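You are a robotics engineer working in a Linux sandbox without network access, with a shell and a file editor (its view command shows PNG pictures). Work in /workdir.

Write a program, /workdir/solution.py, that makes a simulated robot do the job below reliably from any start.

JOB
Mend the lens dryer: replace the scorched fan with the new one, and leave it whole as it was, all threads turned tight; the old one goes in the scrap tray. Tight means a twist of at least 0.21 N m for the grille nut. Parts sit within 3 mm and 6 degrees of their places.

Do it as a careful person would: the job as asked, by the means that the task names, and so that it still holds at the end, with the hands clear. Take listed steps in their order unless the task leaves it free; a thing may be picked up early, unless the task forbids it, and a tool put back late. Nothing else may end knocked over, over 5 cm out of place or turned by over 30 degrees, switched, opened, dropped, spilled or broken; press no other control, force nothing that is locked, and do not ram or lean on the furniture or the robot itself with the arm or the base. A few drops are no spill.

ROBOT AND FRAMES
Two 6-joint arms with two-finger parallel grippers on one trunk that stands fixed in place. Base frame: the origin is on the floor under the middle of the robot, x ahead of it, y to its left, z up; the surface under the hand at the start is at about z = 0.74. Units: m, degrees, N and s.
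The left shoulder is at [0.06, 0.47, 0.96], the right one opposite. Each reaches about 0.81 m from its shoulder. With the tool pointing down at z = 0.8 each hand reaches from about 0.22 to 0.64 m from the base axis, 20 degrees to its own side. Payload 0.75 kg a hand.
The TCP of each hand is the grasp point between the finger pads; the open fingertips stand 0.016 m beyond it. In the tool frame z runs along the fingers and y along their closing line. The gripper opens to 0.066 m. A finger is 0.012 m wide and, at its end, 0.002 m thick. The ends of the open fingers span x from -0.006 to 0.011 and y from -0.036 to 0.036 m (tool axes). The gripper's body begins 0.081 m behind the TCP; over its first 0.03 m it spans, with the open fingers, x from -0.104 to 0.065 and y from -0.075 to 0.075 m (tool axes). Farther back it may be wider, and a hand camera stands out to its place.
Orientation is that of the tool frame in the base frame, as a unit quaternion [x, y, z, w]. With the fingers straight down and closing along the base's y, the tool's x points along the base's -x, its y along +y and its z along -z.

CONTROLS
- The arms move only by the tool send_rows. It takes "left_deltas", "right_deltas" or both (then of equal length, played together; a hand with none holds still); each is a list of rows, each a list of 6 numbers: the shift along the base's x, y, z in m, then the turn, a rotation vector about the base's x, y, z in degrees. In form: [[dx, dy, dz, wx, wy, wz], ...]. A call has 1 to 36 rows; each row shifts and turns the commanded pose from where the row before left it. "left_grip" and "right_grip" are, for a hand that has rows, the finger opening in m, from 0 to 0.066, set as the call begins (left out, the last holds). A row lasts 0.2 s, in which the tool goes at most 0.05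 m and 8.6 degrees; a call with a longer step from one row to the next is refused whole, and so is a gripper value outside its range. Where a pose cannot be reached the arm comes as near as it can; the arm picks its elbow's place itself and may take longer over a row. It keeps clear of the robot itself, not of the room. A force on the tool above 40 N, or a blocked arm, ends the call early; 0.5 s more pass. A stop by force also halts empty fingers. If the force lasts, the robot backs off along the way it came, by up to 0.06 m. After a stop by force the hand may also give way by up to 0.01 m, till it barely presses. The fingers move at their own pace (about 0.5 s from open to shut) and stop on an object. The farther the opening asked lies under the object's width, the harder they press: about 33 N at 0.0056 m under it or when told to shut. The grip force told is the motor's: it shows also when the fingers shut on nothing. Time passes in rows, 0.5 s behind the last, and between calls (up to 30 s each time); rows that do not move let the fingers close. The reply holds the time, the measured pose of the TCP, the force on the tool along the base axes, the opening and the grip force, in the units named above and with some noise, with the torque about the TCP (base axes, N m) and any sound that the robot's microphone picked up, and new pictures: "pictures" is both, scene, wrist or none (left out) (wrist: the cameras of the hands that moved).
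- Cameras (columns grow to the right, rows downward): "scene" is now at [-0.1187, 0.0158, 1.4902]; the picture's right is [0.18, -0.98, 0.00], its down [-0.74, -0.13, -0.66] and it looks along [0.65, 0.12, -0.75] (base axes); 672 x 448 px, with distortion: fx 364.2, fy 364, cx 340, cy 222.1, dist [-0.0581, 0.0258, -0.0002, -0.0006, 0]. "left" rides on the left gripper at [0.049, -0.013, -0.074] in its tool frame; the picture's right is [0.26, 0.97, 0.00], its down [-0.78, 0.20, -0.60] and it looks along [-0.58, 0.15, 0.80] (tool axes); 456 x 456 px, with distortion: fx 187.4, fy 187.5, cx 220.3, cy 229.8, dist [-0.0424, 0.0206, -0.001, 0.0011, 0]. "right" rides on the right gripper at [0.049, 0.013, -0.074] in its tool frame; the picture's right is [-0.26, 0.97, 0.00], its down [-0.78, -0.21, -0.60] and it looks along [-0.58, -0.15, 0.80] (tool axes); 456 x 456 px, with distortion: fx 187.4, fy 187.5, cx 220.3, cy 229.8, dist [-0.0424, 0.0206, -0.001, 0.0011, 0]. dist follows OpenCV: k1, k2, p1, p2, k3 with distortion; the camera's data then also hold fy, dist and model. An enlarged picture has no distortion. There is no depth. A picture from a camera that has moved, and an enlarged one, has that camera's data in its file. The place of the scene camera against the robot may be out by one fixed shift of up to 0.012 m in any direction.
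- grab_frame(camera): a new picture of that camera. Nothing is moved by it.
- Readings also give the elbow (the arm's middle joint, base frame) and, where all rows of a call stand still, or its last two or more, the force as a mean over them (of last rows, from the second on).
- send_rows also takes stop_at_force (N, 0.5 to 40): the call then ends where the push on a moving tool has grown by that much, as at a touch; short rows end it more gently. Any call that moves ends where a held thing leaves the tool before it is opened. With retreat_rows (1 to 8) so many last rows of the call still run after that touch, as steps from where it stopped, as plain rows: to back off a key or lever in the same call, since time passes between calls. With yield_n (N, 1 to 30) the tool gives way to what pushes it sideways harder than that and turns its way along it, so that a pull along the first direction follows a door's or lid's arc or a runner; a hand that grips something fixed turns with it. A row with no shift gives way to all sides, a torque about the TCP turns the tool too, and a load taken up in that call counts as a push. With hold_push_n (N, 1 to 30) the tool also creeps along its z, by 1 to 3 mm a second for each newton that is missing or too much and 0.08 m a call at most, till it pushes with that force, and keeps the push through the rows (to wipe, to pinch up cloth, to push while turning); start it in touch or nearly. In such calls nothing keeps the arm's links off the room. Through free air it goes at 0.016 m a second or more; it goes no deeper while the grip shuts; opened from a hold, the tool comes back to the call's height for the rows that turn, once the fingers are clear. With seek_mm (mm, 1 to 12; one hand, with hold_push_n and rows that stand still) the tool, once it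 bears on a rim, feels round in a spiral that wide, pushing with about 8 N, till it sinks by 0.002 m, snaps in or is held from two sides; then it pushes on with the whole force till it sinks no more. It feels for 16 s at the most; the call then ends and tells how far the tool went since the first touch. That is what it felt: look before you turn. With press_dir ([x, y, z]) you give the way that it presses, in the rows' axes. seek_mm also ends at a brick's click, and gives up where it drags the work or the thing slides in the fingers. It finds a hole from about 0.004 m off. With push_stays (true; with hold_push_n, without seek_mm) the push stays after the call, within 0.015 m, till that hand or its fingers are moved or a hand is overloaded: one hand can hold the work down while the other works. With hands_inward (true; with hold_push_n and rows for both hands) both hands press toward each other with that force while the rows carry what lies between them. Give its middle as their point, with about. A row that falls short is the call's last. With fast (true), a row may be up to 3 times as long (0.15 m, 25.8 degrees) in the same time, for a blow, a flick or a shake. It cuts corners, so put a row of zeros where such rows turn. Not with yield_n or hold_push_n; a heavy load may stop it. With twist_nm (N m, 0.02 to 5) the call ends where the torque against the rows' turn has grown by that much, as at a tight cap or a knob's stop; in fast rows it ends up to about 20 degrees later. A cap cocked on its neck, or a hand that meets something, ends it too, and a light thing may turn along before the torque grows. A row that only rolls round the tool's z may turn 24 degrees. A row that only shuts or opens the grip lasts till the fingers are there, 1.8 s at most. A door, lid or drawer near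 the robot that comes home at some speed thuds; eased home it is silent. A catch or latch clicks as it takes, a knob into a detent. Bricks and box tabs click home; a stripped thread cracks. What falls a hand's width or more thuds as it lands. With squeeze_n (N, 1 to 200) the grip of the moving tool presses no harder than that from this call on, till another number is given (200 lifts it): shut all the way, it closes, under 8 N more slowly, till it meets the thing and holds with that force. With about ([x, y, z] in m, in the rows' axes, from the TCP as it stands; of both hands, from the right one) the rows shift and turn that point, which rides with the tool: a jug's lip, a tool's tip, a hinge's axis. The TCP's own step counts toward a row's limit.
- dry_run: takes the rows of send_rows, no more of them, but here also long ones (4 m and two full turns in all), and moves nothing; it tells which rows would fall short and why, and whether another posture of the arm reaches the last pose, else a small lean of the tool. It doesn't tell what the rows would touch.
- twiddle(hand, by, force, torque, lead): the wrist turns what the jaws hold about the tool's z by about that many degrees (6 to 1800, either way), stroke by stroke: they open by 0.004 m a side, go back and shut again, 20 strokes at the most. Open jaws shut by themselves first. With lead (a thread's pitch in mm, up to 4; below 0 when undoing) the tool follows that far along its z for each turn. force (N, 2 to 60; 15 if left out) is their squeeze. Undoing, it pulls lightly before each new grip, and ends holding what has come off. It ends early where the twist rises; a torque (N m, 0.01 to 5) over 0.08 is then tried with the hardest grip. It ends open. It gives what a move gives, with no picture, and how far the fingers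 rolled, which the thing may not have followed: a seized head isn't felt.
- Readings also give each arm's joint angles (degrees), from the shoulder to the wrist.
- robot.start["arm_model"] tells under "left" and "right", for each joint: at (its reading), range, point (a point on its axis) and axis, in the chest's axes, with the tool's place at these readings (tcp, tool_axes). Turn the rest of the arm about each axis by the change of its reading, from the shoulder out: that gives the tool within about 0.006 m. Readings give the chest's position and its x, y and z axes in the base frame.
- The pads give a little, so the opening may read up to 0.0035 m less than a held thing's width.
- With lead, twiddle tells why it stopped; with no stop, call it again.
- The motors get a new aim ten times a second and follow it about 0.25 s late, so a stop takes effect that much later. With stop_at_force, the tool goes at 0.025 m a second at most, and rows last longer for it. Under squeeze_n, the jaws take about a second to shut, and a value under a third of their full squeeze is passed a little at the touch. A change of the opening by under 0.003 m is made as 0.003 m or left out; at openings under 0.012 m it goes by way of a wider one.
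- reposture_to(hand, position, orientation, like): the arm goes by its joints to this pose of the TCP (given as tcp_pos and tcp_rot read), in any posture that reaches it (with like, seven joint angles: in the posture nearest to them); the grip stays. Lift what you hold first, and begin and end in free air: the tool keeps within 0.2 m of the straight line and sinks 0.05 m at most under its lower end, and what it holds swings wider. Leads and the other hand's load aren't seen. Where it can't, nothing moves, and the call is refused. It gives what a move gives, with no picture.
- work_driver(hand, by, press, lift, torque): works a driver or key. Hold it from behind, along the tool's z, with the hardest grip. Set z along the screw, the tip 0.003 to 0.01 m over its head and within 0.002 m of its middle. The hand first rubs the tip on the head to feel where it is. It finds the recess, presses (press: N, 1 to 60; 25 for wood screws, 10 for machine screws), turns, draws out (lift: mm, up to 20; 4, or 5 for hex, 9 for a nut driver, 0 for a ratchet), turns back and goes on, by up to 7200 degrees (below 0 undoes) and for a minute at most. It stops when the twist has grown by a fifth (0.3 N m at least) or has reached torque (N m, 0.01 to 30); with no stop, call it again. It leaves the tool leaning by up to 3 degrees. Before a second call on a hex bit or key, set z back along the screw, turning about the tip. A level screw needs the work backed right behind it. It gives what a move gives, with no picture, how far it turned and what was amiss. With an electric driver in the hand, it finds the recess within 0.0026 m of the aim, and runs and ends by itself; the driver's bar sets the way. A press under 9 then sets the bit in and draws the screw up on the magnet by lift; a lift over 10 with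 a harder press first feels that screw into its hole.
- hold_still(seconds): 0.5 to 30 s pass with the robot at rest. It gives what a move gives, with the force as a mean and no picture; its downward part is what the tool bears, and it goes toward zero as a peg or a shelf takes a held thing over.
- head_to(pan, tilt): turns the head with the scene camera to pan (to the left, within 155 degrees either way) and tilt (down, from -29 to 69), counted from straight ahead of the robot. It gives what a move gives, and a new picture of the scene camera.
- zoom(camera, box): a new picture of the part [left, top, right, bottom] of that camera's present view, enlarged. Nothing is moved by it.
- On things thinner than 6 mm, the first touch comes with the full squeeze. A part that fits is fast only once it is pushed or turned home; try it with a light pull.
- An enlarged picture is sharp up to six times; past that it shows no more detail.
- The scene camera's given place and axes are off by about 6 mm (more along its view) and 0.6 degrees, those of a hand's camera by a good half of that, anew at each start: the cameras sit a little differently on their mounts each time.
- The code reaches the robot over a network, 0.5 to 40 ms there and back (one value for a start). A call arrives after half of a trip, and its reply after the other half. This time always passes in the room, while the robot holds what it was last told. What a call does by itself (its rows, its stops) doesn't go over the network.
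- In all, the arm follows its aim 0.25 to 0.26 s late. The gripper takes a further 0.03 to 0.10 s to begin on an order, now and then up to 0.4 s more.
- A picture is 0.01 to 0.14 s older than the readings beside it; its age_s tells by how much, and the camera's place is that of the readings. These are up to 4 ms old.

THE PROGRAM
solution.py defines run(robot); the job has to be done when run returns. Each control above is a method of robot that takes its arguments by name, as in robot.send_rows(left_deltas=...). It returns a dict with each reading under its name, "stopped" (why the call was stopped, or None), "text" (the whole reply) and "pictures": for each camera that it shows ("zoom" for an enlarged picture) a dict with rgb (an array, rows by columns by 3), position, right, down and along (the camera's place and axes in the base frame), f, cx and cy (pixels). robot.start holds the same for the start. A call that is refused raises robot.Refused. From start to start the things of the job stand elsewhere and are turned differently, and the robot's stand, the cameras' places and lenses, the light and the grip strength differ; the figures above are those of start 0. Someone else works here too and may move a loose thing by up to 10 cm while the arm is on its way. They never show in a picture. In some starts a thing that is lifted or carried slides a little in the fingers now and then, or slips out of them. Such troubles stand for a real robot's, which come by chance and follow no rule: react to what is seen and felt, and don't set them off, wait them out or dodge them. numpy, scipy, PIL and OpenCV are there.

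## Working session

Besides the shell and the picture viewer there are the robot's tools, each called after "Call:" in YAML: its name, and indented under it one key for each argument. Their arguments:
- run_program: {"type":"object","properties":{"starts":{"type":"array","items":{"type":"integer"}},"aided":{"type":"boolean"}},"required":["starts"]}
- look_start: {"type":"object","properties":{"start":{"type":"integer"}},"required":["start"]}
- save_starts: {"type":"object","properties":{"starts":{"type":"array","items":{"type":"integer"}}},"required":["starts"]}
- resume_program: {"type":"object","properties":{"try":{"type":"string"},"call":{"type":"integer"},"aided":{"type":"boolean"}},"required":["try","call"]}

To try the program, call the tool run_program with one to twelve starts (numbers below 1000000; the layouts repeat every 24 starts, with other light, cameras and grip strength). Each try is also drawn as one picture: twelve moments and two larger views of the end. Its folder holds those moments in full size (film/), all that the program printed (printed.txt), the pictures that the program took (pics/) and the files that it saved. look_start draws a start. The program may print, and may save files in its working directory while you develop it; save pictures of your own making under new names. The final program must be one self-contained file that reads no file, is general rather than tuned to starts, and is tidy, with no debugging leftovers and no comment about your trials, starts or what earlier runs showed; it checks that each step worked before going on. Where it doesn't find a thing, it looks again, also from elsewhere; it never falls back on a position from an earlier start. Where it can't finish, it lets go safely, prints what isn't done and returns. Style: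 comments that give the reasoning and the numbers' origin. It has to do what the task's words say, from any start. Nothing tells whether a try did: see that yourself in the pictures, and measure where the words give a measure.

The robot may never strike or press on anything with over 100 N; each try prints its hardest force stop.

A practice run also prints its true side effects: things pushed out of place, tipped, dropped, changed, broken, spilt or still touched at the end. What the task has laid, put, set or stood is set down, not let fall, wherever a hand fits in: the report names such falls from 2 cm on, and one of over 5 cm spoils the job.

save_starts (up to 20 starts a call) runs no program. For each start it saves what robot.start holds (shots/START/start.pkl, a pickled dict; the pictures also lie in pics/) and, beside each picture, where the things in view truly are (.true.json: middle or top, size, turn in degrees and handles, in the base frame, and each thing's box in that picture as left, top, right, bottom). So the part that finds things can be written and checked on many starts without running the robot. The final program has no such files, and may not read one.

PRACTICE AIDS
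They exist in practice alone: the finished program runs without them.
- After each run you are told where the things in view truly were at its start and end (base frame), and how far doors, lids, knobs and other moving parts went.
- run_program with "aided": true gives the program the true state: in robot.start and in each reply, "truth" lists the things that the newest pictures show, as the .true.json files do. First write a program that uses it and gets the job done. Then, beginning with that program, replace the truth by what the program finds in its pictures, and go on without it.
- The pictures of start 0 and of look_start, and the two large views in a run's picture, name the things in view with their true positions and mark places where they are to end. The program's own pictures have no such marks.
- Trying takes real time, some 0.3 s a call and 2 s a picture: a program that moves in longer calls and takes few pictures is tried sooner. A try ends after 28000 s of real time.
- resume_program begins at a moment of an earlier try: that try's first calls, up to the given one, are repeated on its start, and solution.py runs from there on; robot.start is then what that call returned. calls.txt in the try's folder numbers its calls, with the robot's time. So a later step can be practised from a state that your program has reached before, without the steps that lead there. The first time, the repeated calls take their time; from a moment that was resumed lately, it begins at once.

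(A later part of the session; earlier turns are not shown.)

View /workdir/dev/m.png

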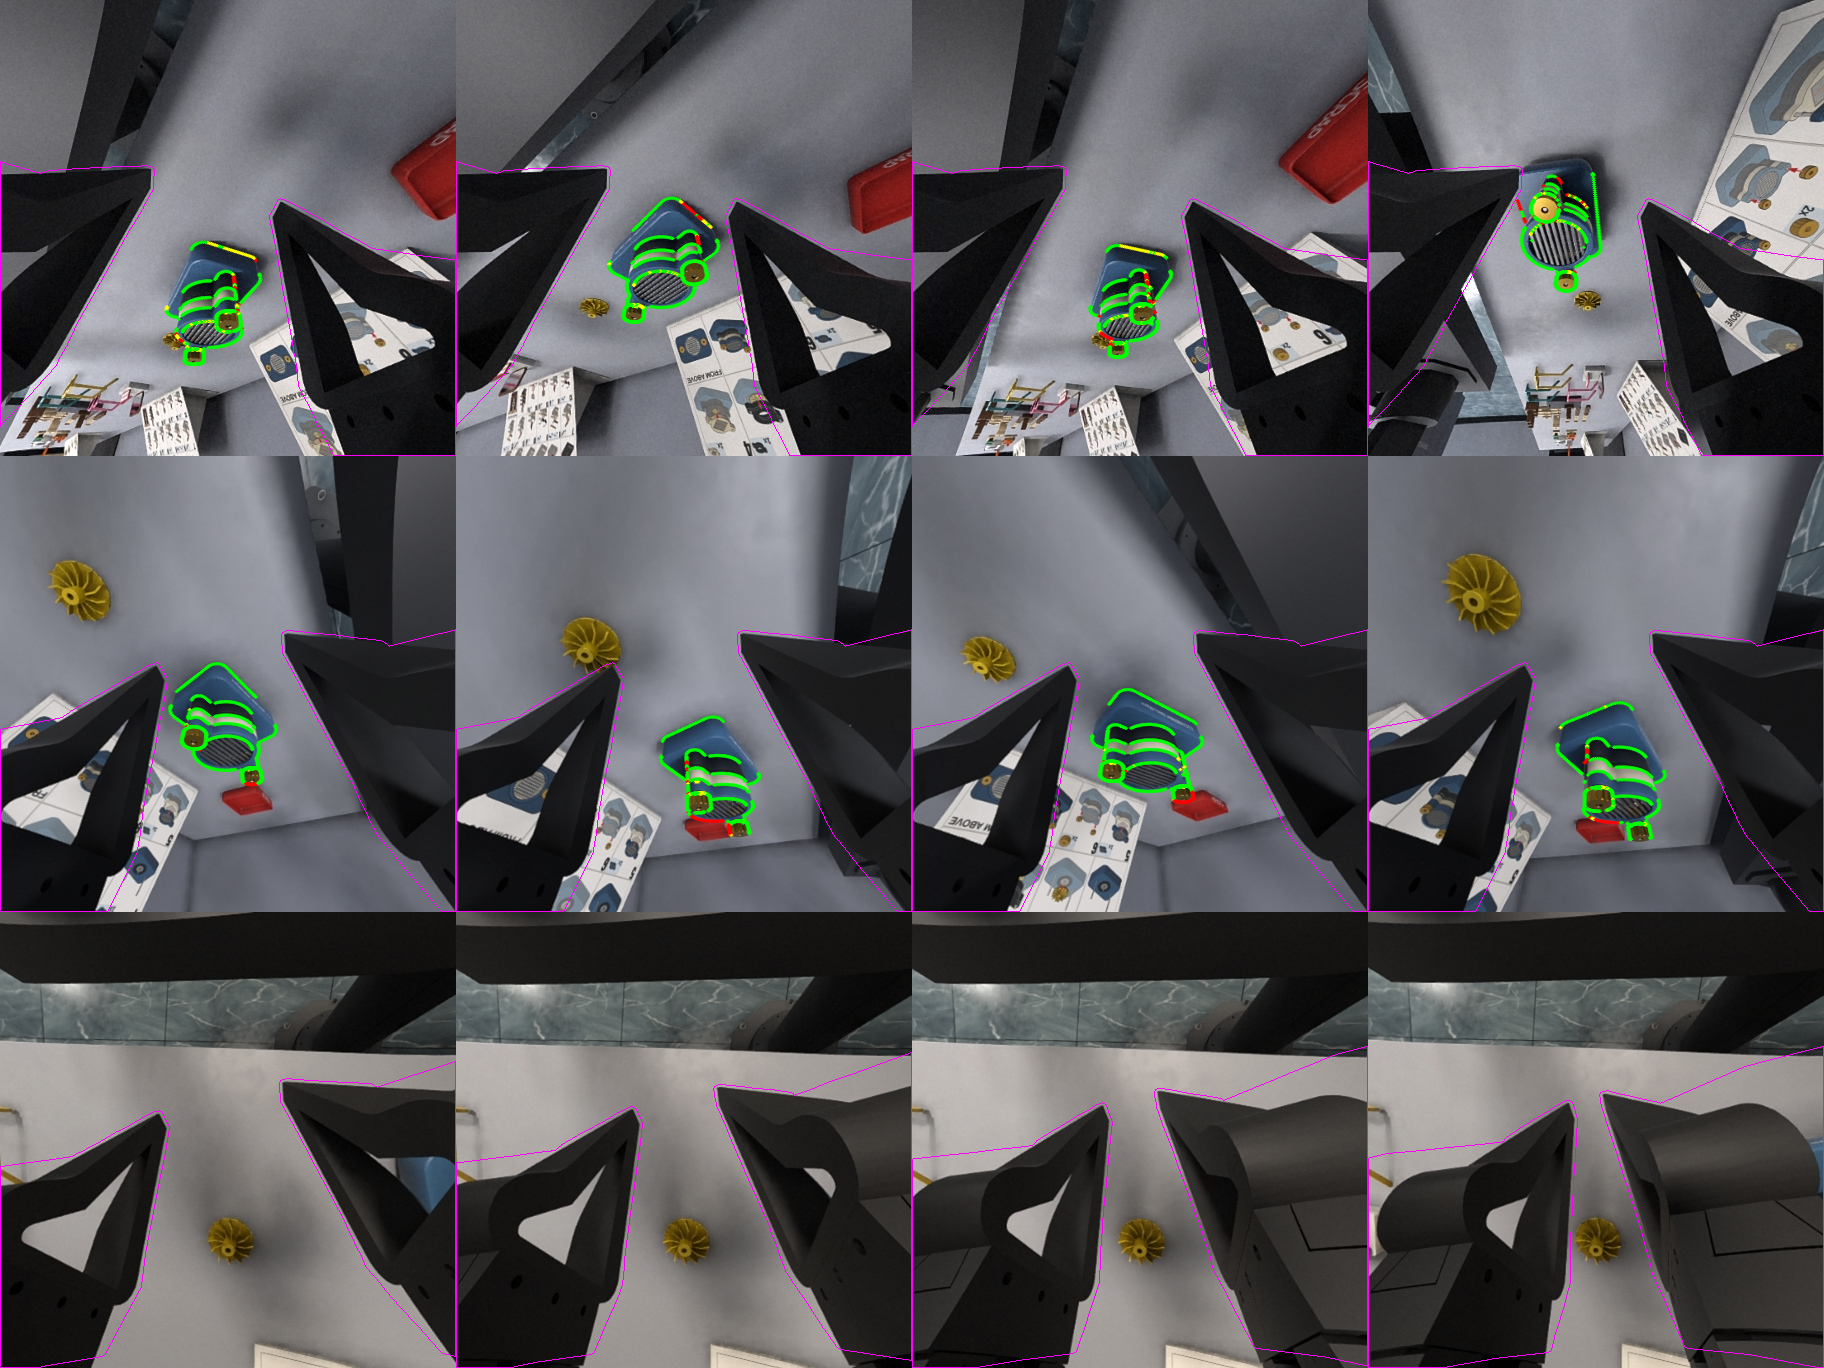

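```bash
cd /workdir; ls . dev runs; cat dev/vis.py
```

```text
.:
dev
pics
runs
shots
solution.py
start0

dev:
006_start23.pkl
006_start5.pkl
a1.py
a2.py
a3.py
a4.py
a5.py
a6.py
a7.pkl
a7.py
dbg.py
e1.py
e2.py
e3.py
e4.py
kin.py
m.png
mont.py
sc0.png
sc1.png
sc2.png
sc3.png
summ.py
vis.py
xlib.py

runs:
003_start0
004_start13
005_start13
006_start23
006_start5
007_start1
007_start12
008_start12
import cv2
import numpy as np
from scipy.optimize import least_squares
from scipy.spatial.transform import Rotation

MM = 0.001
DEG = np.pi / 180
UP = np.array([0.0, 0.0, 1.0])


def turn(rotvec):
    return cv2.Rodrigues(np.asarray(rotvec, float))[0]


def rotvec(R):
    return Rotation.from_matrix(R).as_rotvec()


def frame(p=(0, 0, 0), R=None, yaw=0.0):
    T = np.eye(4)
    T[:3, :3] = turn(UP * yaw) if R is None else R
    T[:3, 3] = p
    return T


def inv(T):
    return frame(-T[:3, :3].T @ T[:3, 3], T[:3, :3].T)


def apply(T, P):
    return np.asarray(P, float) @ T[:3, :3].T + T[:3, 3]


def unit(v):
    return v / np.maximum(np.linalg.norm(v, axis=-1, keepdims=True), 1e-12)


class Shape:
    """A rectangle of half sides (a, b) about (x, 0), grown by the radius r."""

    def __init__(self, r, a=0.0, b=0.0, x=0.0):
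        self.r, self.a, self.b, self.x = r * MM, a * MM, b * MM, x * MM

    def distance(self, P):
        d = np.abs(P[:, :2] - [self.x, 0]) - [self.a, self.b]
        return np.linalg.norm(np.maximum(d, 0), axis=1) + np.minimum(d.max(1), 0) - self.r

    def outline(self):
        length = 2 * np.pi * self.r + 4 * (self.a + self.b)
        step = np.clip(length / 130, 0.8 * MM, 3 * MM)
        corners = np.array([[1, 1], [-1, 1], [-1, -1], [1, -1], [1, 1]]) * [self.a, self.b]
        points, normals = [], []
        for k in range(4):
            n = max(2, round(self.r * np.pi / 2 / step))
            m = round(np.linalg.norm(corners[k + 1] - corners[k]) / step)
            angles = np.r_[k + (np.arange(n) + 0.5) / n, np.full(m, k + 1)] * np.pi / 2
            along = np.r_[np.zeros(n), (np.arange(m) + 0.5) / max(m, 1)]
            normals.append(np.c_[np.cos(angles), np.sin(angles)])
            points.append(corners[k] + np.outer(along, corners[k + 1] - corners[k]))
        normals = np.vstack(normals)
        return np.vstack(points) + self.r * normals + [self.x, 0], normals

    def crossing(self, origin, rays):
        """Ray lengths at which the rays enter and leave the upright prism over the shape."""
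        o, d = origin[:2] - [self.x, 0], rays[:, :2] + 1e-12
        enter, leave = np.full(len(d), np.inf), np.full(len(d), -np.inf)
        spans = []
        for corner in {(i * self.a, j * self.b) for i in (-1, 1) for j in (-1, 1)}:
            e = o - corner
            dd, de = (d * d).sum(1), d @ e
            root = de * de - dd * (e @ e - self.r ** 2)
            half = np.sign(root) * np.sqrt(np.abs(root))
            spans.append(((-de - half) / dd, (-de + half) / dd))
        for half in ([self.a + self.r, self.b], [self.a, self.b + self.r]):
            if min(half) > 0:
                t0, t1 = (-np.array(half) - o) / d, (np.array(half) - o) / d
                spans.append((np.minimum(t0, t1).max(1), np.maximum(t0, t1).min(1)))
        for t0, t1 in spans:
            enter = np.where(t0 < t1, np.minimum(enter, t0), enter)
            leave = np.where(t0 < t1, np.maximum(leave, t1), leave)
        return enter, leave


class Solid:
    """An upright prism of one colour: a union of shapes, less holes, with rounded edges."""

    def __init__(self, colour, z0, z1, shapes, holes=(), edge=0.0, sharp=True):
        self.colour, self.z0, self.z1 = COLOUR_NAMES.index(colour), z0 * MM, z1 * MM
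        self.shapes, self.holes, self.edge = shapes, holes, edge * MM
        self.rims = []
        for shape in shapes if sharp else ():
            P, N = shape.outline()
            free = np.ones(len(P), bool)
            for other in shapes:
                if other is not shape:
                    free &= other.distance(P) > 3 * MM
            self.rims.append((P, N, free))
        for hole in holes if sharp else ():
            P, N = hole.outline()
            self.rims.append((P, -N, np.ones(len(P), bool)))

    def contour(self, eye):
        """Points of the outline as seen from the eye, with the surface normals there."""
        points, normals = [np.zeros((0, 3))], [np.zeros((0, 3))]
        tags = [np.zeros(0, int)]
        for k, (P, N, free) in enumerate(self.rims):
            N = np.c_[N, np.zeros(len(N))]
            for z, sign in ((self.z1 - self.edge, 1), (self.z0 + self.edge, -1)):
                core = np.c_[P, np.full(len(P), z)] - self.edge * N
                side, face = ((eye - core) * N).sum(1), sign * (eye[2] - z)
                grazed = free & (side * face < 0)
                normal = unit(abs(face) * N + np.outer(np.abs(side), sign * UP))[grazed]
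                points.append(core[grazed] + self.edge * normal)
                normals.append(normal)
                tags.append(np.full(len(normal), 3 * k + (sign < 0)))
            side = ((eye[:2] - P) * N[:, :2]).sum(1)
            count = int((self.z1 - self.z0 - 2 * self.edge) / (1.2 * MM))
            if k < len(self.shapes) and count:
                for i in np.flatnonzero(free & (side * np.roll(side, -1) < 0)):
                    i = min(i, (i + 1) % len(P), key=lambda j: abs(side[j]))
                    z = np.linspace(self.z0 + self.edge, self.z1 - self.edge, count + 2)[1:-1]
                    points.append(np.c_[np.tile(P[i], (count, 1)), z])
                    normals.append(np.tile(N[i], (count, 1)))
                    tags.append(np.full(count, 3 * k + 2))
        self.tags = np.concatenate(tags)
        return np.vstack(points), np.vstack(normals)

    def depth(self, eye, rays):
        """Ray lengths to the first hit; rounding takes 0.55 of its radius off a sharp edge."""
        t0 = (self.z0 + 0.55 * self.edge - eye[2]) / (rays[:, 2] + 1e-12)
        t1 = (self.z1 - 0.55 * self.edge - eye[2]) / (rays[:, 2] + 1e-12)
        holes = [hole.crossing(eye, rays) for hole in self.holes]
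        best = np.full(len(rays), np.inf)
        for shape in self.shapes:
            enter, leave = shape.crossing(eye, rays)
            enter, leave = np.maximum(enter, np.minimum(t0, t1)), np.minimum(leave, np.maximum(t0, t1))
            for h0, h1 in holes:
                enter = np.where((h0 < enter) & (enter < h1), h1, enter)
            best = np.where((enter < leave) & (enter > 0), np.minimum(best, enter), best)
        return best


# log brightness, red-blue and green chroma, each with its spread
COLOURS = {
    "table": ((0.0, 0.0, 0.0), (0.3, 0.035, 0.04)),
    "blue": ((-0.45, -0.23, 0.0), (0.3, 0.075, 0.06)),
    "cream": ((0.15, 0.07, 0.03), (0.3, 0.045, 0.05)),
    "black": ((-1.3, -0.02, 0.0), (0.35, 0.07, 0.07)),
    "brass": ((-0.6, 0.34, 0.12), (0.4, 0.11, 0.09)),
    "yellow": ((-0.3, 0.42, 0.25), (0.45, 0.1, 0.1)),
    "steel": ((-0.5, 0.0, 0.0), (0.55, 0.06, 0.05)),
    "red": ((-0.8, 0.5, -0.5), (0.35, 0.15, 0.15)),
    "finger": ((-1.4, 0.0, 0.0), (0.4, 0.06, 0.06)),
}
COLOUR_NAMES = list(COLOURS)
COLOUR_MEAN, COLOUR_SPREAD = np.array(list(COLOURS.values())).transpose(1, 0, 2)

PLATE = [Shape(46), Shape(12, a=60)]
EYES = [Shape(3.6, x=-60), Shape(3.6, x=60)]
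BASE = [Solid("blue", 3, 40, [Shape(20, a=62, b=36)], edge=3),
        Solid("steel", 40, 111, [Shape(3, x=-60)], edge=1),
        Solid("steel", 40, 111, [Shape(3, x=60)], edge=1)]
SHROUD = [Solid("black", 0, 28, PLATE, [Shape(22)] + EYES, edge=1)]
HEATER = [Solid("cream", 0, 15, PLATE, [Shape(0.5, a=24, b=24)] + EYES, edge=1),
          Solid("steel", 2, 13, [Shape(0.5, a=24, b=24)], sharp=False)]
GRILLE = [Solid("blue", 0, 15, PLATE, [Shape(37)] + EYES, edge=1.5),
          Solid("steel", 2, 10, [Shape(37)], sharp=False)]
NUT = [Solid("brass", 3, 15, [Shape(14.2)], edge=0.6), Solid("brass", 0, 3, [Shape(9)], sharp=False)]


class Picture:
    def __init__(self, data, white=(1, 1, 1)):
        self.rgb = data["rgb"]
        self.height, self.width = self.rgb.shape[:2]
        self.f = np.array([data["f"], data.get("fy", data["f"])])
        self.centre = np.array([data["cx"], data["cy"]])
        self.dist = np.array(data.get("dist", np.zeros(5)), float)
        axes = np.array([data["right"], data["down"], data["along"]]).T
        self.told = frame(data["position"], Rotation.from_matrix(axes).as_matrix())
        self.smooth = cv2.GaussianBlur(self.rgb.astype(np.float32) / np.float32(white), (0, 0), 0.7)
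        self.tones = tones(self.smooth)
        self.hidden = np.zeros((self.height, self.width), np.uint8)

    def project(self, P):
        x, y = (P[..., :2] / np.maximum(P[..., 2:], 1e-3)).T
        k1, k2, p1, p2, k3 = self.dist
        r2 = np.minimum(x * x + y * y, 4.0)
        gain = 1 + r2 * (k1 + r2 * (k2 + r2 * k3))
        return np.array([x * gain + 2 * p1 * x * y + p2 * (r2 + 2 * x * x),
                         y * gain + p1 * (r2 + 2 * y * y) + 2 * p2 * x * y]).T * self.f + self.centre

    def rays(self, uv):
        flat = (np.reshape(uv, (-1, 1, 2)) - self.centre) / self.f
        flat = cv2.undistortPoints(flat, np.eye(3), self.dist)[:, 0]
        return unit(np.c_[flat, np.ones(len(flat))])

    def sample(self, image, uv):
        return cv2.remap(image, uv.astype(np.float32), None, cv2.INTER_LINEAR,
                         borderMode=cv2.BORDER_REPLICATE)

    def shows(self, uv):
        inside = ((uv > 2) & (uv < [self.width - 3, self.height - 3])).all(-1)
        u, v = np.where(inside[..., None], uv + 0.5, 0).astype(int).T
        return inside & (self.hidden[v, u].T == 0)


def tones(rgb):
    r, g, b = rgb[..., 0], rgb[..., 1], rgb[..., 2]
    total = r + g + b + 30
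    return np.stack([np.log(total), (r - b) / total, (2 * g - r - b) / total], -1)


def first_hit(bodies, rays):
    depth, colour = np.full(len(rays), np.inf), np.zeros(len(rays), int)
    for solids, T in bodies:
        eye, local = inv(T)[:3, 3], rays @ T[:3, :3]
        for solid in solids:
            d = solid.depth(eye, local)
            colour[d < depth] = solid.colour
            depth = np.minimum(depth, d)
    return depth, colour


class Edges:
    """The colour edges that some bodies should show in a picture; poses are in the camera frame."""

    def __init__(self, picture, bodies, others):
        P, N, inner, tags = [], [], [], []
        for i, (solids, T) in enumerate(bodies):
            for j, solid in enumerate(solids):
                points, normals = solid.contour(inv(T)[:3, 3])
                P.append(apply(T, points))
                N.append(normals @ T[:3, :3].T)
                inner.append(np.full(len(points), solid.colour))
                tags.append(solid.tags + 100 * j + 1000 * i)
        P, N, inner, tags = np.vstack(P), np.vstack(N), np.concatenate(inner), np.concatenate(tags)
        reach = np.linalg.norm(P, axis=1)
        aside = N * np.maximum(0.6 * MM, 2 * reach / picture.f[0])[:, None]
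        d_in, c_in = first_hit(bodies + others, unit(P - aside))
        _, outer = first_hit(bodies + others, unit(P + aside))
        _, beyond = first_hit(bodies + others, unit(P + 1.8 * aside))
        uv = picture.project(P)
        keep = ((c_in == inner) & (outer != inner) & (outer == beyond) & (d_in > reach - 12 * MM)
                & (P[:, 2] > 0.02) & picture.shows(uv))
        along = unit(picture.project(P + 1e-4 * np.cross(unit(P), N)) - uv)
        normal = np.c_[along[:, 1], -along[:, 0]]
        self.P, self.uv, self.normal = P[keep], uv[keep], normal[keep]
        self.inner, self.outer, self.tags = inner[keep], outer[keep], tags[keep]

    def likeness(self, inside, outside):
        """How well tones on the two sides (edges by candidates by 3) suit each edge, from 0 to 1."""
        m0, m1 = COLOUR_MEAN[self.inner, None], COLOUR_MEAN[self.outer, None]
        s0, s1 = COLOUR_SPREAD[self.inner, None], COLOUR_SPREAD[self.outer, None]
        both = np.hypot(s0, s1)
        step, due = (outside - inside) / both, (m1 - m0) / both
        misfit = ((((inside - m0) / s0)[..., 1:] ** 2).sum(-1) + (((outside - m1) / s1)[..., 1:] ** 2).sum(-1)
                  + (step - due)[..., 0] ** 2)
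        contrast = np.clip(2 * (step * due).sum(-1) / (due * due).sum(-1) - 0.4, 0, 1)
        return contrast * np.exp(-0.5 * np.maximum(misfit - 5, 0) / 2)

    def best_shift(self, picture, radius):
        step = max(2.0, radius / 14)
        grid = np.arange(-radius, radius + 1, step)
        shifts = np.stack(np.meshgrid(grid, grid), -1).reshape(-1, 2)
        aside = (1.5 + 0.7 * step) * self.normal
        score = self.likeness(picture.sample(picture.tones, (self.uv - aside)[:, None] + shifts),
                              picture.sample(picture.tones, (self.uv + aside)[:, None] + shifts)).mean(0)
        best = np.argmax(score * (1 - 0.15 * (shifts ** 2).sum(1) / radius ** 2))
        return shifts[best], score[best]

    def measure(self, picture, radius):
        """Each edge's offset along its normal in pixels, and how surely it was found."""
        s = np.arange(-radius - 3, radius + 4)
        line = self.uv[:, None] + s[:, None] * self.normal[:, None]
        rgb = picture.sample(picture.smooth, line)
        tone = tones(rgb)
        likeness = self.likeness(tone[:, :-6], tone[:, 6:])
        free = picture.shows(line)
        likeness *= free[:, :-6] & free[:, 6:]
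        jump = rgb[:, 6:] - rgb[:, :-6]
        slope = ((rgb[:, 4:-2] - rgb[:, 2:-4]) * unit(jump)).sum(-1)
        score = likeness * np.sqrt(np.maximum(slope, 0)) * (1 - 0.4 * (s[3:-3] / radius) ** 2)
        rows, k = np.arange(len(rgb)), score.argmax(1)
        window = rgb[rows[:, None], k[:, None] + np.arange(7)]
        rise = np.diff((window * unit(jump[rows, k])[:, None]).sum(-1), axis=1)
        rise = np.maximum(rise - 0.25 * rise.max(1, keepdims=True), 1e-9)
        offset = s[k + 3] + (rise * (np.arange(6) - 2.5)).sum(1) / rise.sum(1)
        return offset, likeness[rows, k] * (slope[rows, k] > 4)


class Fit:
    pass


def fit(picture, parts, guess, spread, others=(), radius=12, pivot=(0, 0, 0)):
    """Pose in the camera frame of a rigid group of parts, by pulling its edges onto the picture's."""
    others = list(others)
    result = Fit()
    prior = np.diag(1 / np.asarray(spread, float) ** 2) if np.ndim(spread) == 1 else np.linalg.inv(spread)
    T = guess.copy()
    result.T, result.share, result.count, result.cov = T, 0.0, 0, np.linalg.inv(prior)
    for stage, reach in enumerate(([0] if radius > 12 else []) + [12, 8, 5, 3, 3][(radius < 8) * 2:]):
        edges = Edges(picture, [(solids, T @ place) for solids, place in parts], others)
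        if len(edges.P) < 8:
            return result
        if reach:
            offset, sure = edges.measure(picture, reach)
        else:
            offset, sure = edges.normal @ edges.best_shift(picture, radius)[0], np.ones(len(edges.P))
        local = apply(inv(T), edges.P)
        scale = max(0.7, reach / 4) if reach else 6.0
        for _ in range(4):
            P = apply(T, local)
            uv = picture.project(P)
            miss = offset - ((uv - edges.uv) * edges.normal).sum(1)
            pull = np.stack([((picture.project(P + 1e-5 * axis) - uv) * edges.normal).sum(1) / 1e-5
                             for axis in guess[:3, :3].T], 1)
            arm = (P - apply(T, pivot)) @ guess[:3, :3]
            J = np.c_[pull, np.cross(arm, pull)]
            weight = sure / (2.5 * scale) ** 2
            if reach:
                weight = weight / (1 + (miss / (scale * (3 if _ == 0 else 1.5))) ** 2) ** 2
            away = np.r_[(apply(T, pivot) - apply(guess, pivot)) @ guess[:3, :3],
                         rotvec(guess[:3, :3].T @ T[:3, :3])]
            H = J.T @ (J * weight[:, None]) + prior
            d = np.linalg.solve(H, J.T @ (weight * miss) - prior @ away)
            R = turn(guess[:3, :3] @ d[3:]) @ T[:3, :3]
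            T = frame(apply(T, pivot) + guess[:3, :3] @ d[:3] - R @ pivot, R)
    good = (sure > 0.3) & (np.abs(miss) < 1.5)
    result.T, result.share, result.count, result.cov = T, good.mean(), good.sum(), np.linalg.inv(H)
    result.edges, result.miss, result.sure, result.good = edges, miss, sure, good
    return result


def white_point(rgb):
    pixels = cv2.blur(rgb, (5, 5))[::4, ::4].reshape(-1, 3).astype(float)
    total = pixels.sum(1)
    pixels = pixels[(total > np.percentile(total, 60)) & (pixels.max(1) < 250)]
    white = np.median(pixels / pixels.mean(1, keepdims=True), axis=0)
    return white / white.mean()


FINGER = np.array([[15.73, 17.65, -20], [8.61, 1.96, 16], [8.61, -0.1, 16], [-1.23, -0.1, 16], [-21.6, 5.59, -40]]) * MM


def finger_edges(width):
    points, ahead, sides = [], [], []
    for side in (-1, 1):
        corners = (FINGER + [0, width / 2, 0]) * [1, side, 1]
        for a, b, count in ((0, 1, 24), (2, 3, 8), (3, 4, 32)):
            share = np.linspace(0.1, 0.9, count)[:, None]
            points.append(corners[a] + share * (corners[b] - corners[a]))
            ahead.append(points[-1] + 0.01 * side * (corners[b] - corners[a]))
    return np.vstack(points), np.vstack(ahead)


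def fit_mount(shots, told):
    """The camera's pose in the tool frame, from the dark fingers' outline in (picture, opening) shots."""
    def seen(picture, width, mount):
        uv, ahead = (picture.project(apply(inv(mount), P)) for P in finger_edges(width))
        along = unit(ahead - uv)
        return uv, np.c_[-along[:, 1], along[:, 0]]

    picture, width = shots[0]
    grid = np.arange(-12, 12.1, 1.2) * MM
    shifts = np.stack(np.meshgrid(grid, grid, grid), -1).reshape(-1, 3)
    P = apply(inv(told), finger_edges(width)[0][::2, None] - shifts)
    uv, normal = picture.project(P), 2.5 * seen(picture, width, told)[1][::2, None]
    light = picture.tones[..., 0]
    score = np.clip(picture.sample(light, uv + normal) - picture.sample(light, uv - normal), 0, 0.8).mean(0)
    x = np.r_[shifts[score.argmax()], np.zeros(3)]
    mount = lambda x: frame(told[:3, 3] + x[:3], turn(x[3:]) @ told[:3, :3])
    for reach in (8, 4, 3):
        found = []
        for picture, width in shots:
            uv, normal = seen(picture, width, mount(x))
            s = np.arange(-reach - 2, reach + 3)
            light = picture.sample(picture.smooth, uv[:, None] + s[:, None] * normal[:, None]).sum(-1)
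            rise = light[:, 2:] - light[:, :-2]
            rows, k = np.arange(len(uv)), rise[:, 1:-1].argmax(1) + 1
            a, b, c = rise[rows, k - 1], rise[rows, k], rise[rows, k + 1]
            offset = s[k + 1] + np.clip((a - c) / (2 * (a - 2 * b + c) - 1e-6), -1, 1)
            found.append((uv + offset[:, None] * normal, normal, (b > 40) & picture.shows(uv)))

        def misses(x):
            out = [((seen(*shot, mount(x))[0] - uv) * normal).sum(1)[ok] for shot, (uv, normal, ok) in zip(shots, found)]
            return np.concatenate(out + [x[:3] / (4 * MM), x[3:] / (0.35 * DEG)])
        result = least_squares(misses, x, loss="cauchy", x_scale=MM)
        x = result.x
    return mount(x), (np.abs(result.fun) < 1).sum()


FINGER_SHADE = np.vstack([np.array([[-23, 9, -68], [20, 60, -75], [34, 60, -48], [34, 22, -48], [20, 12, -30]]) * MM, FINGER,
                          np.array([[-26, 6, -52]]) * MM])


def hide_fingers(picture, mount, width):
    for side in (-1, 1):
        corners = (FINGER_SHADE + [0, width / 2, 0]) * [1, side, 1]
        outline = np.linspace(corners, np.roll(corners, -1, 0), 6, axis=1).reshape(-1, 3)
        uv = np.round(picture.project(apply(inv(mount), outline))).astype(np.int32)
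        cv2.fillPoly(picture.hidden, [uv], 1)
        cv2.polylines(picture.hidden, [uv], True, 1, 5)
```

```bash
cd /workdir; cat dev/kin.py dev/xlib.py dev/e4.py dev/dbg.py dev/a2.py dev/a5.py dev/mont.py
```

```text
import numpy as np
from scipy.spatial.transform import Rotation as Rot
JI=[0,1,3,4,5,6]
def rot(v): return Rot.from_rotvec(v).as_matrix()
class Kin:
    def __init__(s,m,chest=(0,0,0.96)):
        s.at=np.radians(m['at'])[JI]; s.pt=np.array(m['point'])[JI]+chest
        a=np.array(m['axis'])[JI]; s.ax=a/np.linalg.norm(a,axis=1)[:,None]
        s.tcp=np.array(m['tcp'])+chest
        s.R=Rot.from_matrix(np.array(m['tool_axes']).T).as_matrix()
    def fk(s,q,jac=False):
        R=np.eye(3); t=np.zeros(3); A=[];P=[]
        for i in range(6):
            A.append(R@s.ax[i]); P.append(R@s.pt[i]+t)
            Ri=rot(s.ax[i]*(q[i]-s.at[i])); t=t+R@(s.pt[i]-Ri@s.pt[i]); R=R@Ri
        p=R@s.tcp+t
        if jac:
            A=np.array(A);P=np.array(P)
            return p,R@s.R,np.vstack([np.cross(A,p-P).T,A.T])
        return p,R@s.R
    def ik(s,p,R,q):
        q=np.array(q)
        for i in range(30):
            p0,R0,J=s.fk(q,True); e=np.r_[p-p0,Rot.from_matrix(R@R0.T).as_rotvec()]
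            d=np.linalg.solve(J.T@J+1e-8*np.eye(6),J.T@e); q=q+d/max(1,np.abs(d).max()/0.3)
            if np.abs(e).max()<1e-7: break
        return q
    def meas(s,o,h):
        q=np.radians(o[h+'_joint angles'])[JI]
        p0,R0,J=s.fk(q,True)
        e=np.r_[np.array(o[h+'_tcp_pos'])-p0,Rot.from_matrix(Rot.from_quat(o[h+'_tcp_rot']).as_matrix()@R0.T).as_rotvec()]
        W=np.diag([1/1.2e-4]*3+[1/1e-3]*3)
        A=np.vstack([W@J,np.eye(6)/np.radians(0.035)])
        return q+np.linalg.lstsq(A,np.r_[W@e,np.zeros(6)],rcond=None)[0],e
import numpy as np, pickle, time, os
from scipy.spatial.transform import Rotation as Rot
np.set_printoptions(precision=4,suppress=True,linewidth=160)
LOG=[]
def save(): pickle.dump(LOG,open('log.pkl','wb'))
def down(az,pitch=0):
    """tool down, camera looking along azimuth az"""
    R=Rot.from_euler('z',az,degrees=True).as_matrix()@np.diag([-1.,1,-1])
    return R@Rot.from_euler('y',pitch,degrees=True).as_matrix()
class X:
    def __init__(s,robot):
        s.r=robot; s.o=robot.start; LOG.append(('start',{},s.o))
    def call(s,name,**k):
        t=time.time()
        o=getattr(s.r,name)(**k); LOG.append((name,k,o)); s.dt=time.time()-t
        if 'left_tcp_pos' in o or 'right_tcp_pos' in o: s.o={**s.o,**o}
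        return o
    def pose(s,h): return np.array(s.o[h+'_tcp_pos']),Rot.from_quat(s.o[h+'_tcp_rot']).as_matrix()
    def rel(s,h,d,w=(0,0,0),n=None,still=0,grip=None,**k):
        d=np.array(d,float); w=np.array(w,float)
        if n is None: n=int(max(1,np.ceil(np.linalg.norm(d)/0.025),np.ceil(np.linalg.norm(w)/7)))
        rows=[[float(x) for x in np.r_[d,w]/n]]*n+[[0.]*6]*still
        k[h+'_deltas']=rows
        if grip is not None: k[h+'_grip']=grip
        return s.call('send_rows',**k)
    def go(s,h,p,R,**k):
        p0,R0=s.pose(h)
        return s.rel(h,np.array(p)-p0,Rot.from_matrix(R@R0.T).as_rotvec(degrees=True),**k)
    def show(s,h,tag=''):
        o=s.o
        print(tag,'t',o['time'],o[h+'_tcp_pos'],o[h+'_tcp_rot'],'F',o[h+'_contact_force'],'T',o[h+'_torque'],'w',o[h+'_width'],o[h+'_gripper_force'],'q',o[h+'_joint angles'],o['stopped'],'dt %.1f'%s.dt)
    def zoom(s,cam,c,P,k=6):
        u,v=proj(c,P); H,W=c['rgb'].shape[:2]
        a=W/k/2; b=H/k/2
        u=np.clip(u,a,W-a); v=np.clip(v,b,H-b)
        return s.call('zoom',camera=cam,box=[int(u-a),int(v-b),int(u+a),int(v+b)])
def proj(c,P):
    d=np.array(P)-c['position']; x=d@c['right']/(d@c['along']); y=d@c['down']/(d@c['along'])
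    return c['cx']+c['f']*x, c['cy']+c['f']*y
def run(robot):
    x=X(robot); s=robot.start
    K={h:Kin(s['arm_model'][h]) for h in ('left','right')}
    Q={h:K[h].ik(K[h].tcp+[0,0,0.008],down(0),K[h].at) for h in K}
    def qrows(h,qs,**k):
        rows=[]
        for q in qs:
            p0,R0=K[h].fk(Q[h]); p,R=K[h].fk(q); Q[h]=q
            rows.append([float(v) for v in np.r_[p-p0,Rot.from_matrix(R@R0.T).as_rotvec(degrees=True)]])
        k[h+'_deltas']=rows
        o=x.call('send_rows',**k)
        ex=[l for l in o['text'].split('\n') if not l.startswith(('left','right','time','chest','head'))]
        if ex: print(o['time'],ex)
        return o
    def go(h,p,R,**k):
        q=K[h].ik(np.array(p),R,Q[h]); q0=Q[h]; n=int(np.clip(np.abs(np.degrees(q-q0)).max()/3.5,8,34))
        return qrows(h,[q0+(q-q0)*i/n for i in range(1,n+1)],**k)
    go('left',[0.3,0.38,1.0],down(-20))
    h='right'
    go(h,[0.45,-0.15,0.88],down(40))
    q0=Q[h].copy(); m0=K[h].meas(x.o,h)[0]
    np.set_printoptions(precision=2,sign=' ',floatmode='fixed')
    def step(j,d,n=1):
        q=Q[h].copy(); q[j]+=np.radians(d); o=qrows(h,[q]*n)
        print(j,'%5.2f'%np.degrees(Q[h]-q0)[j],np.degrees(K[h].meas(o,h)[0]-m0),(np.array(o[h+'_tcp_pos'])-K[h].fk(m0)[0])*1000,o[h+'_contact_force'],o[h+'_torque'])
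    for i in range(4): step(0,0,3)
    for j in (4,3,0):
        for d in [0.08]*7+[-0.08]*12+[0.08]*5: step(j,d)
    for j in (1,2):
        for d in [0.15]*8+[-0.15]*14: step(j,d)
import cv2, numpy as np, pickle
from PIL import Image
def draw(pic,fits,k=2):
    im=cv2.resize(pic.rgb,None,fx=k,fy=k,interpolation=cv2.INTER_CUBIC)
    if pic.hidden.any():
        cs,_=cv2.findContours(cv2.resize(pic.hidden,None,fx=k,fy=k),cv2.RETR_LIST,cv2.CHAIN_APPROX_SIMPLE); cv2.drawContours(im,cs,-1,(255,0,255),1)
    for f in fits:
        if not hasattr(f,'edges'): continue
        for uv,g,s in zip(f.edges.uv,f.good,f.sure):
            p=((uv+0.5)*k-0.5)*16
            cv2.circle(im,(int(p[0]),int(p[1])),18,(0,255,0) if g else (255,255,0) if s>0.3 else (255,0,0),-1,cv2.LINE_AA,4)
    return im
def sheet(ims,n,out='/workdir/dev/m.png'):
    w=max(i.shape[1] for i in ims); h=max(i.shape[0] for i in ims)
    W=Image.new('RGB',(w*n,h*((len(ims)+n-1)//n)))
    for k,i in enumerate(ims): W.paste(Image.fromarray(i),(w*(k%n),h*(k//n)))
    W.save(out)
def load(d): return pickle.load(open('/workdir/runs/'+d+'/log.pkl','rb'))
def plot(panels,out='/workdir/dev/m.png',w=600,h=300,n=3):
    ims=[]
    cols=[(200,0,0),(0,140,0),(0,0,220),(200,120,0),(150,0,150),(0,150,150)]
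    for title,curves in panels:
        im=np.full((h,w,3),255,np.uint8)
        X=np.concatenate([c[0] for c in curves]); Y=np.concatenate([c[1] for c in curves])
        x0,x1,y0,y1=X.min(),X.max()+1e-9,Y.min(),Y.max()+1e-9
        f=lambda x,y:np.c_[50+(np.array(x)-x0)/(x1-x0)*(w-60),h-20-(np.array(y)-y0)/(y1-y0)*(h-40)].astype(np.int32)
        for v in np.linspace(y0,y1,5):
            p=f([x0,x1],[v,v]); cv2.line(im,tuple(p[0]),tuple(p[1]),(220,220,220)); cv2.putText(im,'%.2f'%v,(0,p[0][1]),0,0.4,(0,0,0))
        for v in np.linspace(x0,x1,5):
            p=f([v],[y0]); cv2.putText(im,'%.2f'%v,(p[0][0]-25,h-4),0,0.4,(0,0,0))
        for k,c in enumerate(curves):
            p=f(c[0],c[1])
            if len(c)<3: cv2.polylines(im,[p],False,cols[k%6],1,cv2.LINE_AA)
            for a in p: cv2.circle(im,tuple(a),2,cols[k%6],-1)
        cv2.putText(im,title,(60,14),0,0.5,(0,0,0))
        ims.append(im)
    sheet(ims,n,out)
from vis import *; from dbg import *; import time
np.set_printoptions(precision=2,suppress=True,linewidth=200,sign=' ',floatmode='fixed')
WHOLE=[(BASE,frame()),(SHROUD,frame([0,0,.04])),(HEATER,frame([0,0,.068])),(GRILLE,frame([0,0,.083])),(NUT,frame([.06,0,.098])),(NUT,frame([-.06,0,.098]))]
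def truth(s):
    B=[t for t in s['truth'] if t['name']=='dryer base'][0]
    return frame(B['centre'][:2]+[0.74],yaw=B['yaw']*DEG)
if __name__=='__main__':
  ims=[]
  for d,idx in (('005_start13',[6,13]),('006_start5',[30]),('006_start23',[30])):
    L=load(d); s=L[0][2]; W=truth(s)
    for i in idx:
        n,k,o=L[i]
        for c,p in o['pictures'].items():
            cam=k.get('camera',c)
            pic=Picture(p,white_point(s['pictures'][cam]['rgb']))
            t=time.time()
            f=fit(pic,WHOLE,inv(pic.told)@W,[.02]*3+[.06]*3,radius=50,pivot=np.array([0,0,.08]))
            print(d,cam,f.share,f.count,time.time()-t,(pic.told@f.T)[:3,3]*1000,rotvec((pic.told@f.T@inv(W))[:3,:3])/DEG,np.sqrt(np.diag(f.cov))*1000)
            ims.append(draw(pic,[f])[:, -1100:][:,:912])
  sheet(ims,2)
from a2 import *; from kin import Kin,rot
from scipy.optimize import least_squares
def points(K,q):
    R=np.eye(3); t=np.zeros(3); A=[];P=[]
    for i in range(6):
        A.append(R@K.ax[i]); P.append(R@K.pt[i]+t)
        Ri=rot(K.ax[i]*(q[i]-K.at[i])); t=t+R@(K.pt[i]-Ri@K.pt[i]); R=R@Ri
    return np.array(A),np.array(P),R@K.tcp+t,R@K.R
def sag(K,q,x):
    A,P,tcp,R=points(K,q)
    ms=[(2,x[0],P[2]),(3,x[1],P[4]),(6,0.7,P[4]+R@[x[2],0,0.1])]
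    tau=np.zeros(6)
    for upto,m,c in ms: tau[:upto]+=(np.cross(c-P,[0,0,-9.81*m])*A).sum(1)[:upto]
    return tau*np.r_[0,x[3:7],0]/100
D=[]
for d in ('007_start1','007_start12'):
    L=load(d); s=L[0][2]
    for h in ('left','right'):
        K=Kin(s['arm_model'][h]); dp=np.zeros(3); dR=np.eye(3); rec=[]
        for n,k,o in L[1:]:
            if h+'_deltas' in k:
                for r in k[h+'_deltas']: dp=dp+r[:3]; dR=rot(np.radians(r[3:]))@dR
                rec.append((dp,dR,K.meas(o,h)[0],'pictures' in k,np.r_[o[h+'_contact_force'],o[h+'_torque']]))
        D.append((K,[(rec[i][0],rec[i][1],rec[i][2],rec[i+1][2],rec[i+2][2],rec[i][4],rec[i+1][4],rec[i+2][4]) for i in range(len(rec)) if rec[i][3]]))
def res(x,show=False):
    out=[]
    for i,(K,rec) in enumerate(D):
        p0,R0=K.fk(K.at+x[7+6*i:13+6*i])
        if show: print('init',x[7+6*i:13+6*i]/DEG,'sag',sag(K,K.at,x)/DEG,(p0-K.tcp)*1000,Rotation.from_matrix(R0).as_quat()*100)
        for dp,dR,qa,qb,qd,Fa,Fb,Fd in rec:
            q=(qa+qb)/2; qc=K.ik(p0+dp,dR@R0,q); e=q-qc-sag(K,q,x); out.append(e/DEG)
            if show: print(e/DEG,(qa-qb)/2/DEG,(qd-q)/DEG,(K.fk(qd)[0]-K.fk(q)[0])*1000,((Fa+Fb)/2)[:3])
    return np.concatenate(out)
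r=least_squares(res,np.r_[0.8,0.5,-0.02,0.4,0.4,1.2,2.7,np.zeros(24)],x_scale=np.r_[np.ones(7),np.ones(24)*.01],max_nfev=8)
print(r.x[:7]*100); res(r.x,True)
import sys
from PIL import Image, ImageDraw
# usage: mont.py out ncols [scale] files...
out=sys.argv[1]; n=int(sys.argv[2]); a=sys.argv[3:]
sc=1.0
try: sc=float(a[0]); a=a[1:]
except ValueError: pass
ims=[Image.open(f).convert('RGB') for f in a]
ims=[i.resize((int(i.width*sc),int(i.height*sc)),Image.LANCZOS) for i in ims]
w=max(i.width for i in ims); h=max(i.height for i in ims)
W=Image.new('RGB',(w*n,h*((len(ims)+n-1)//n)))
for k,i in enumerate(ims):
    ImageDraw.Draw(i).text((3,3),a[k].split('/')[-1],fill=(0,255,0))
    W.paste(i,(w*(k%n),h*(k//n)))
W.save(out)
```

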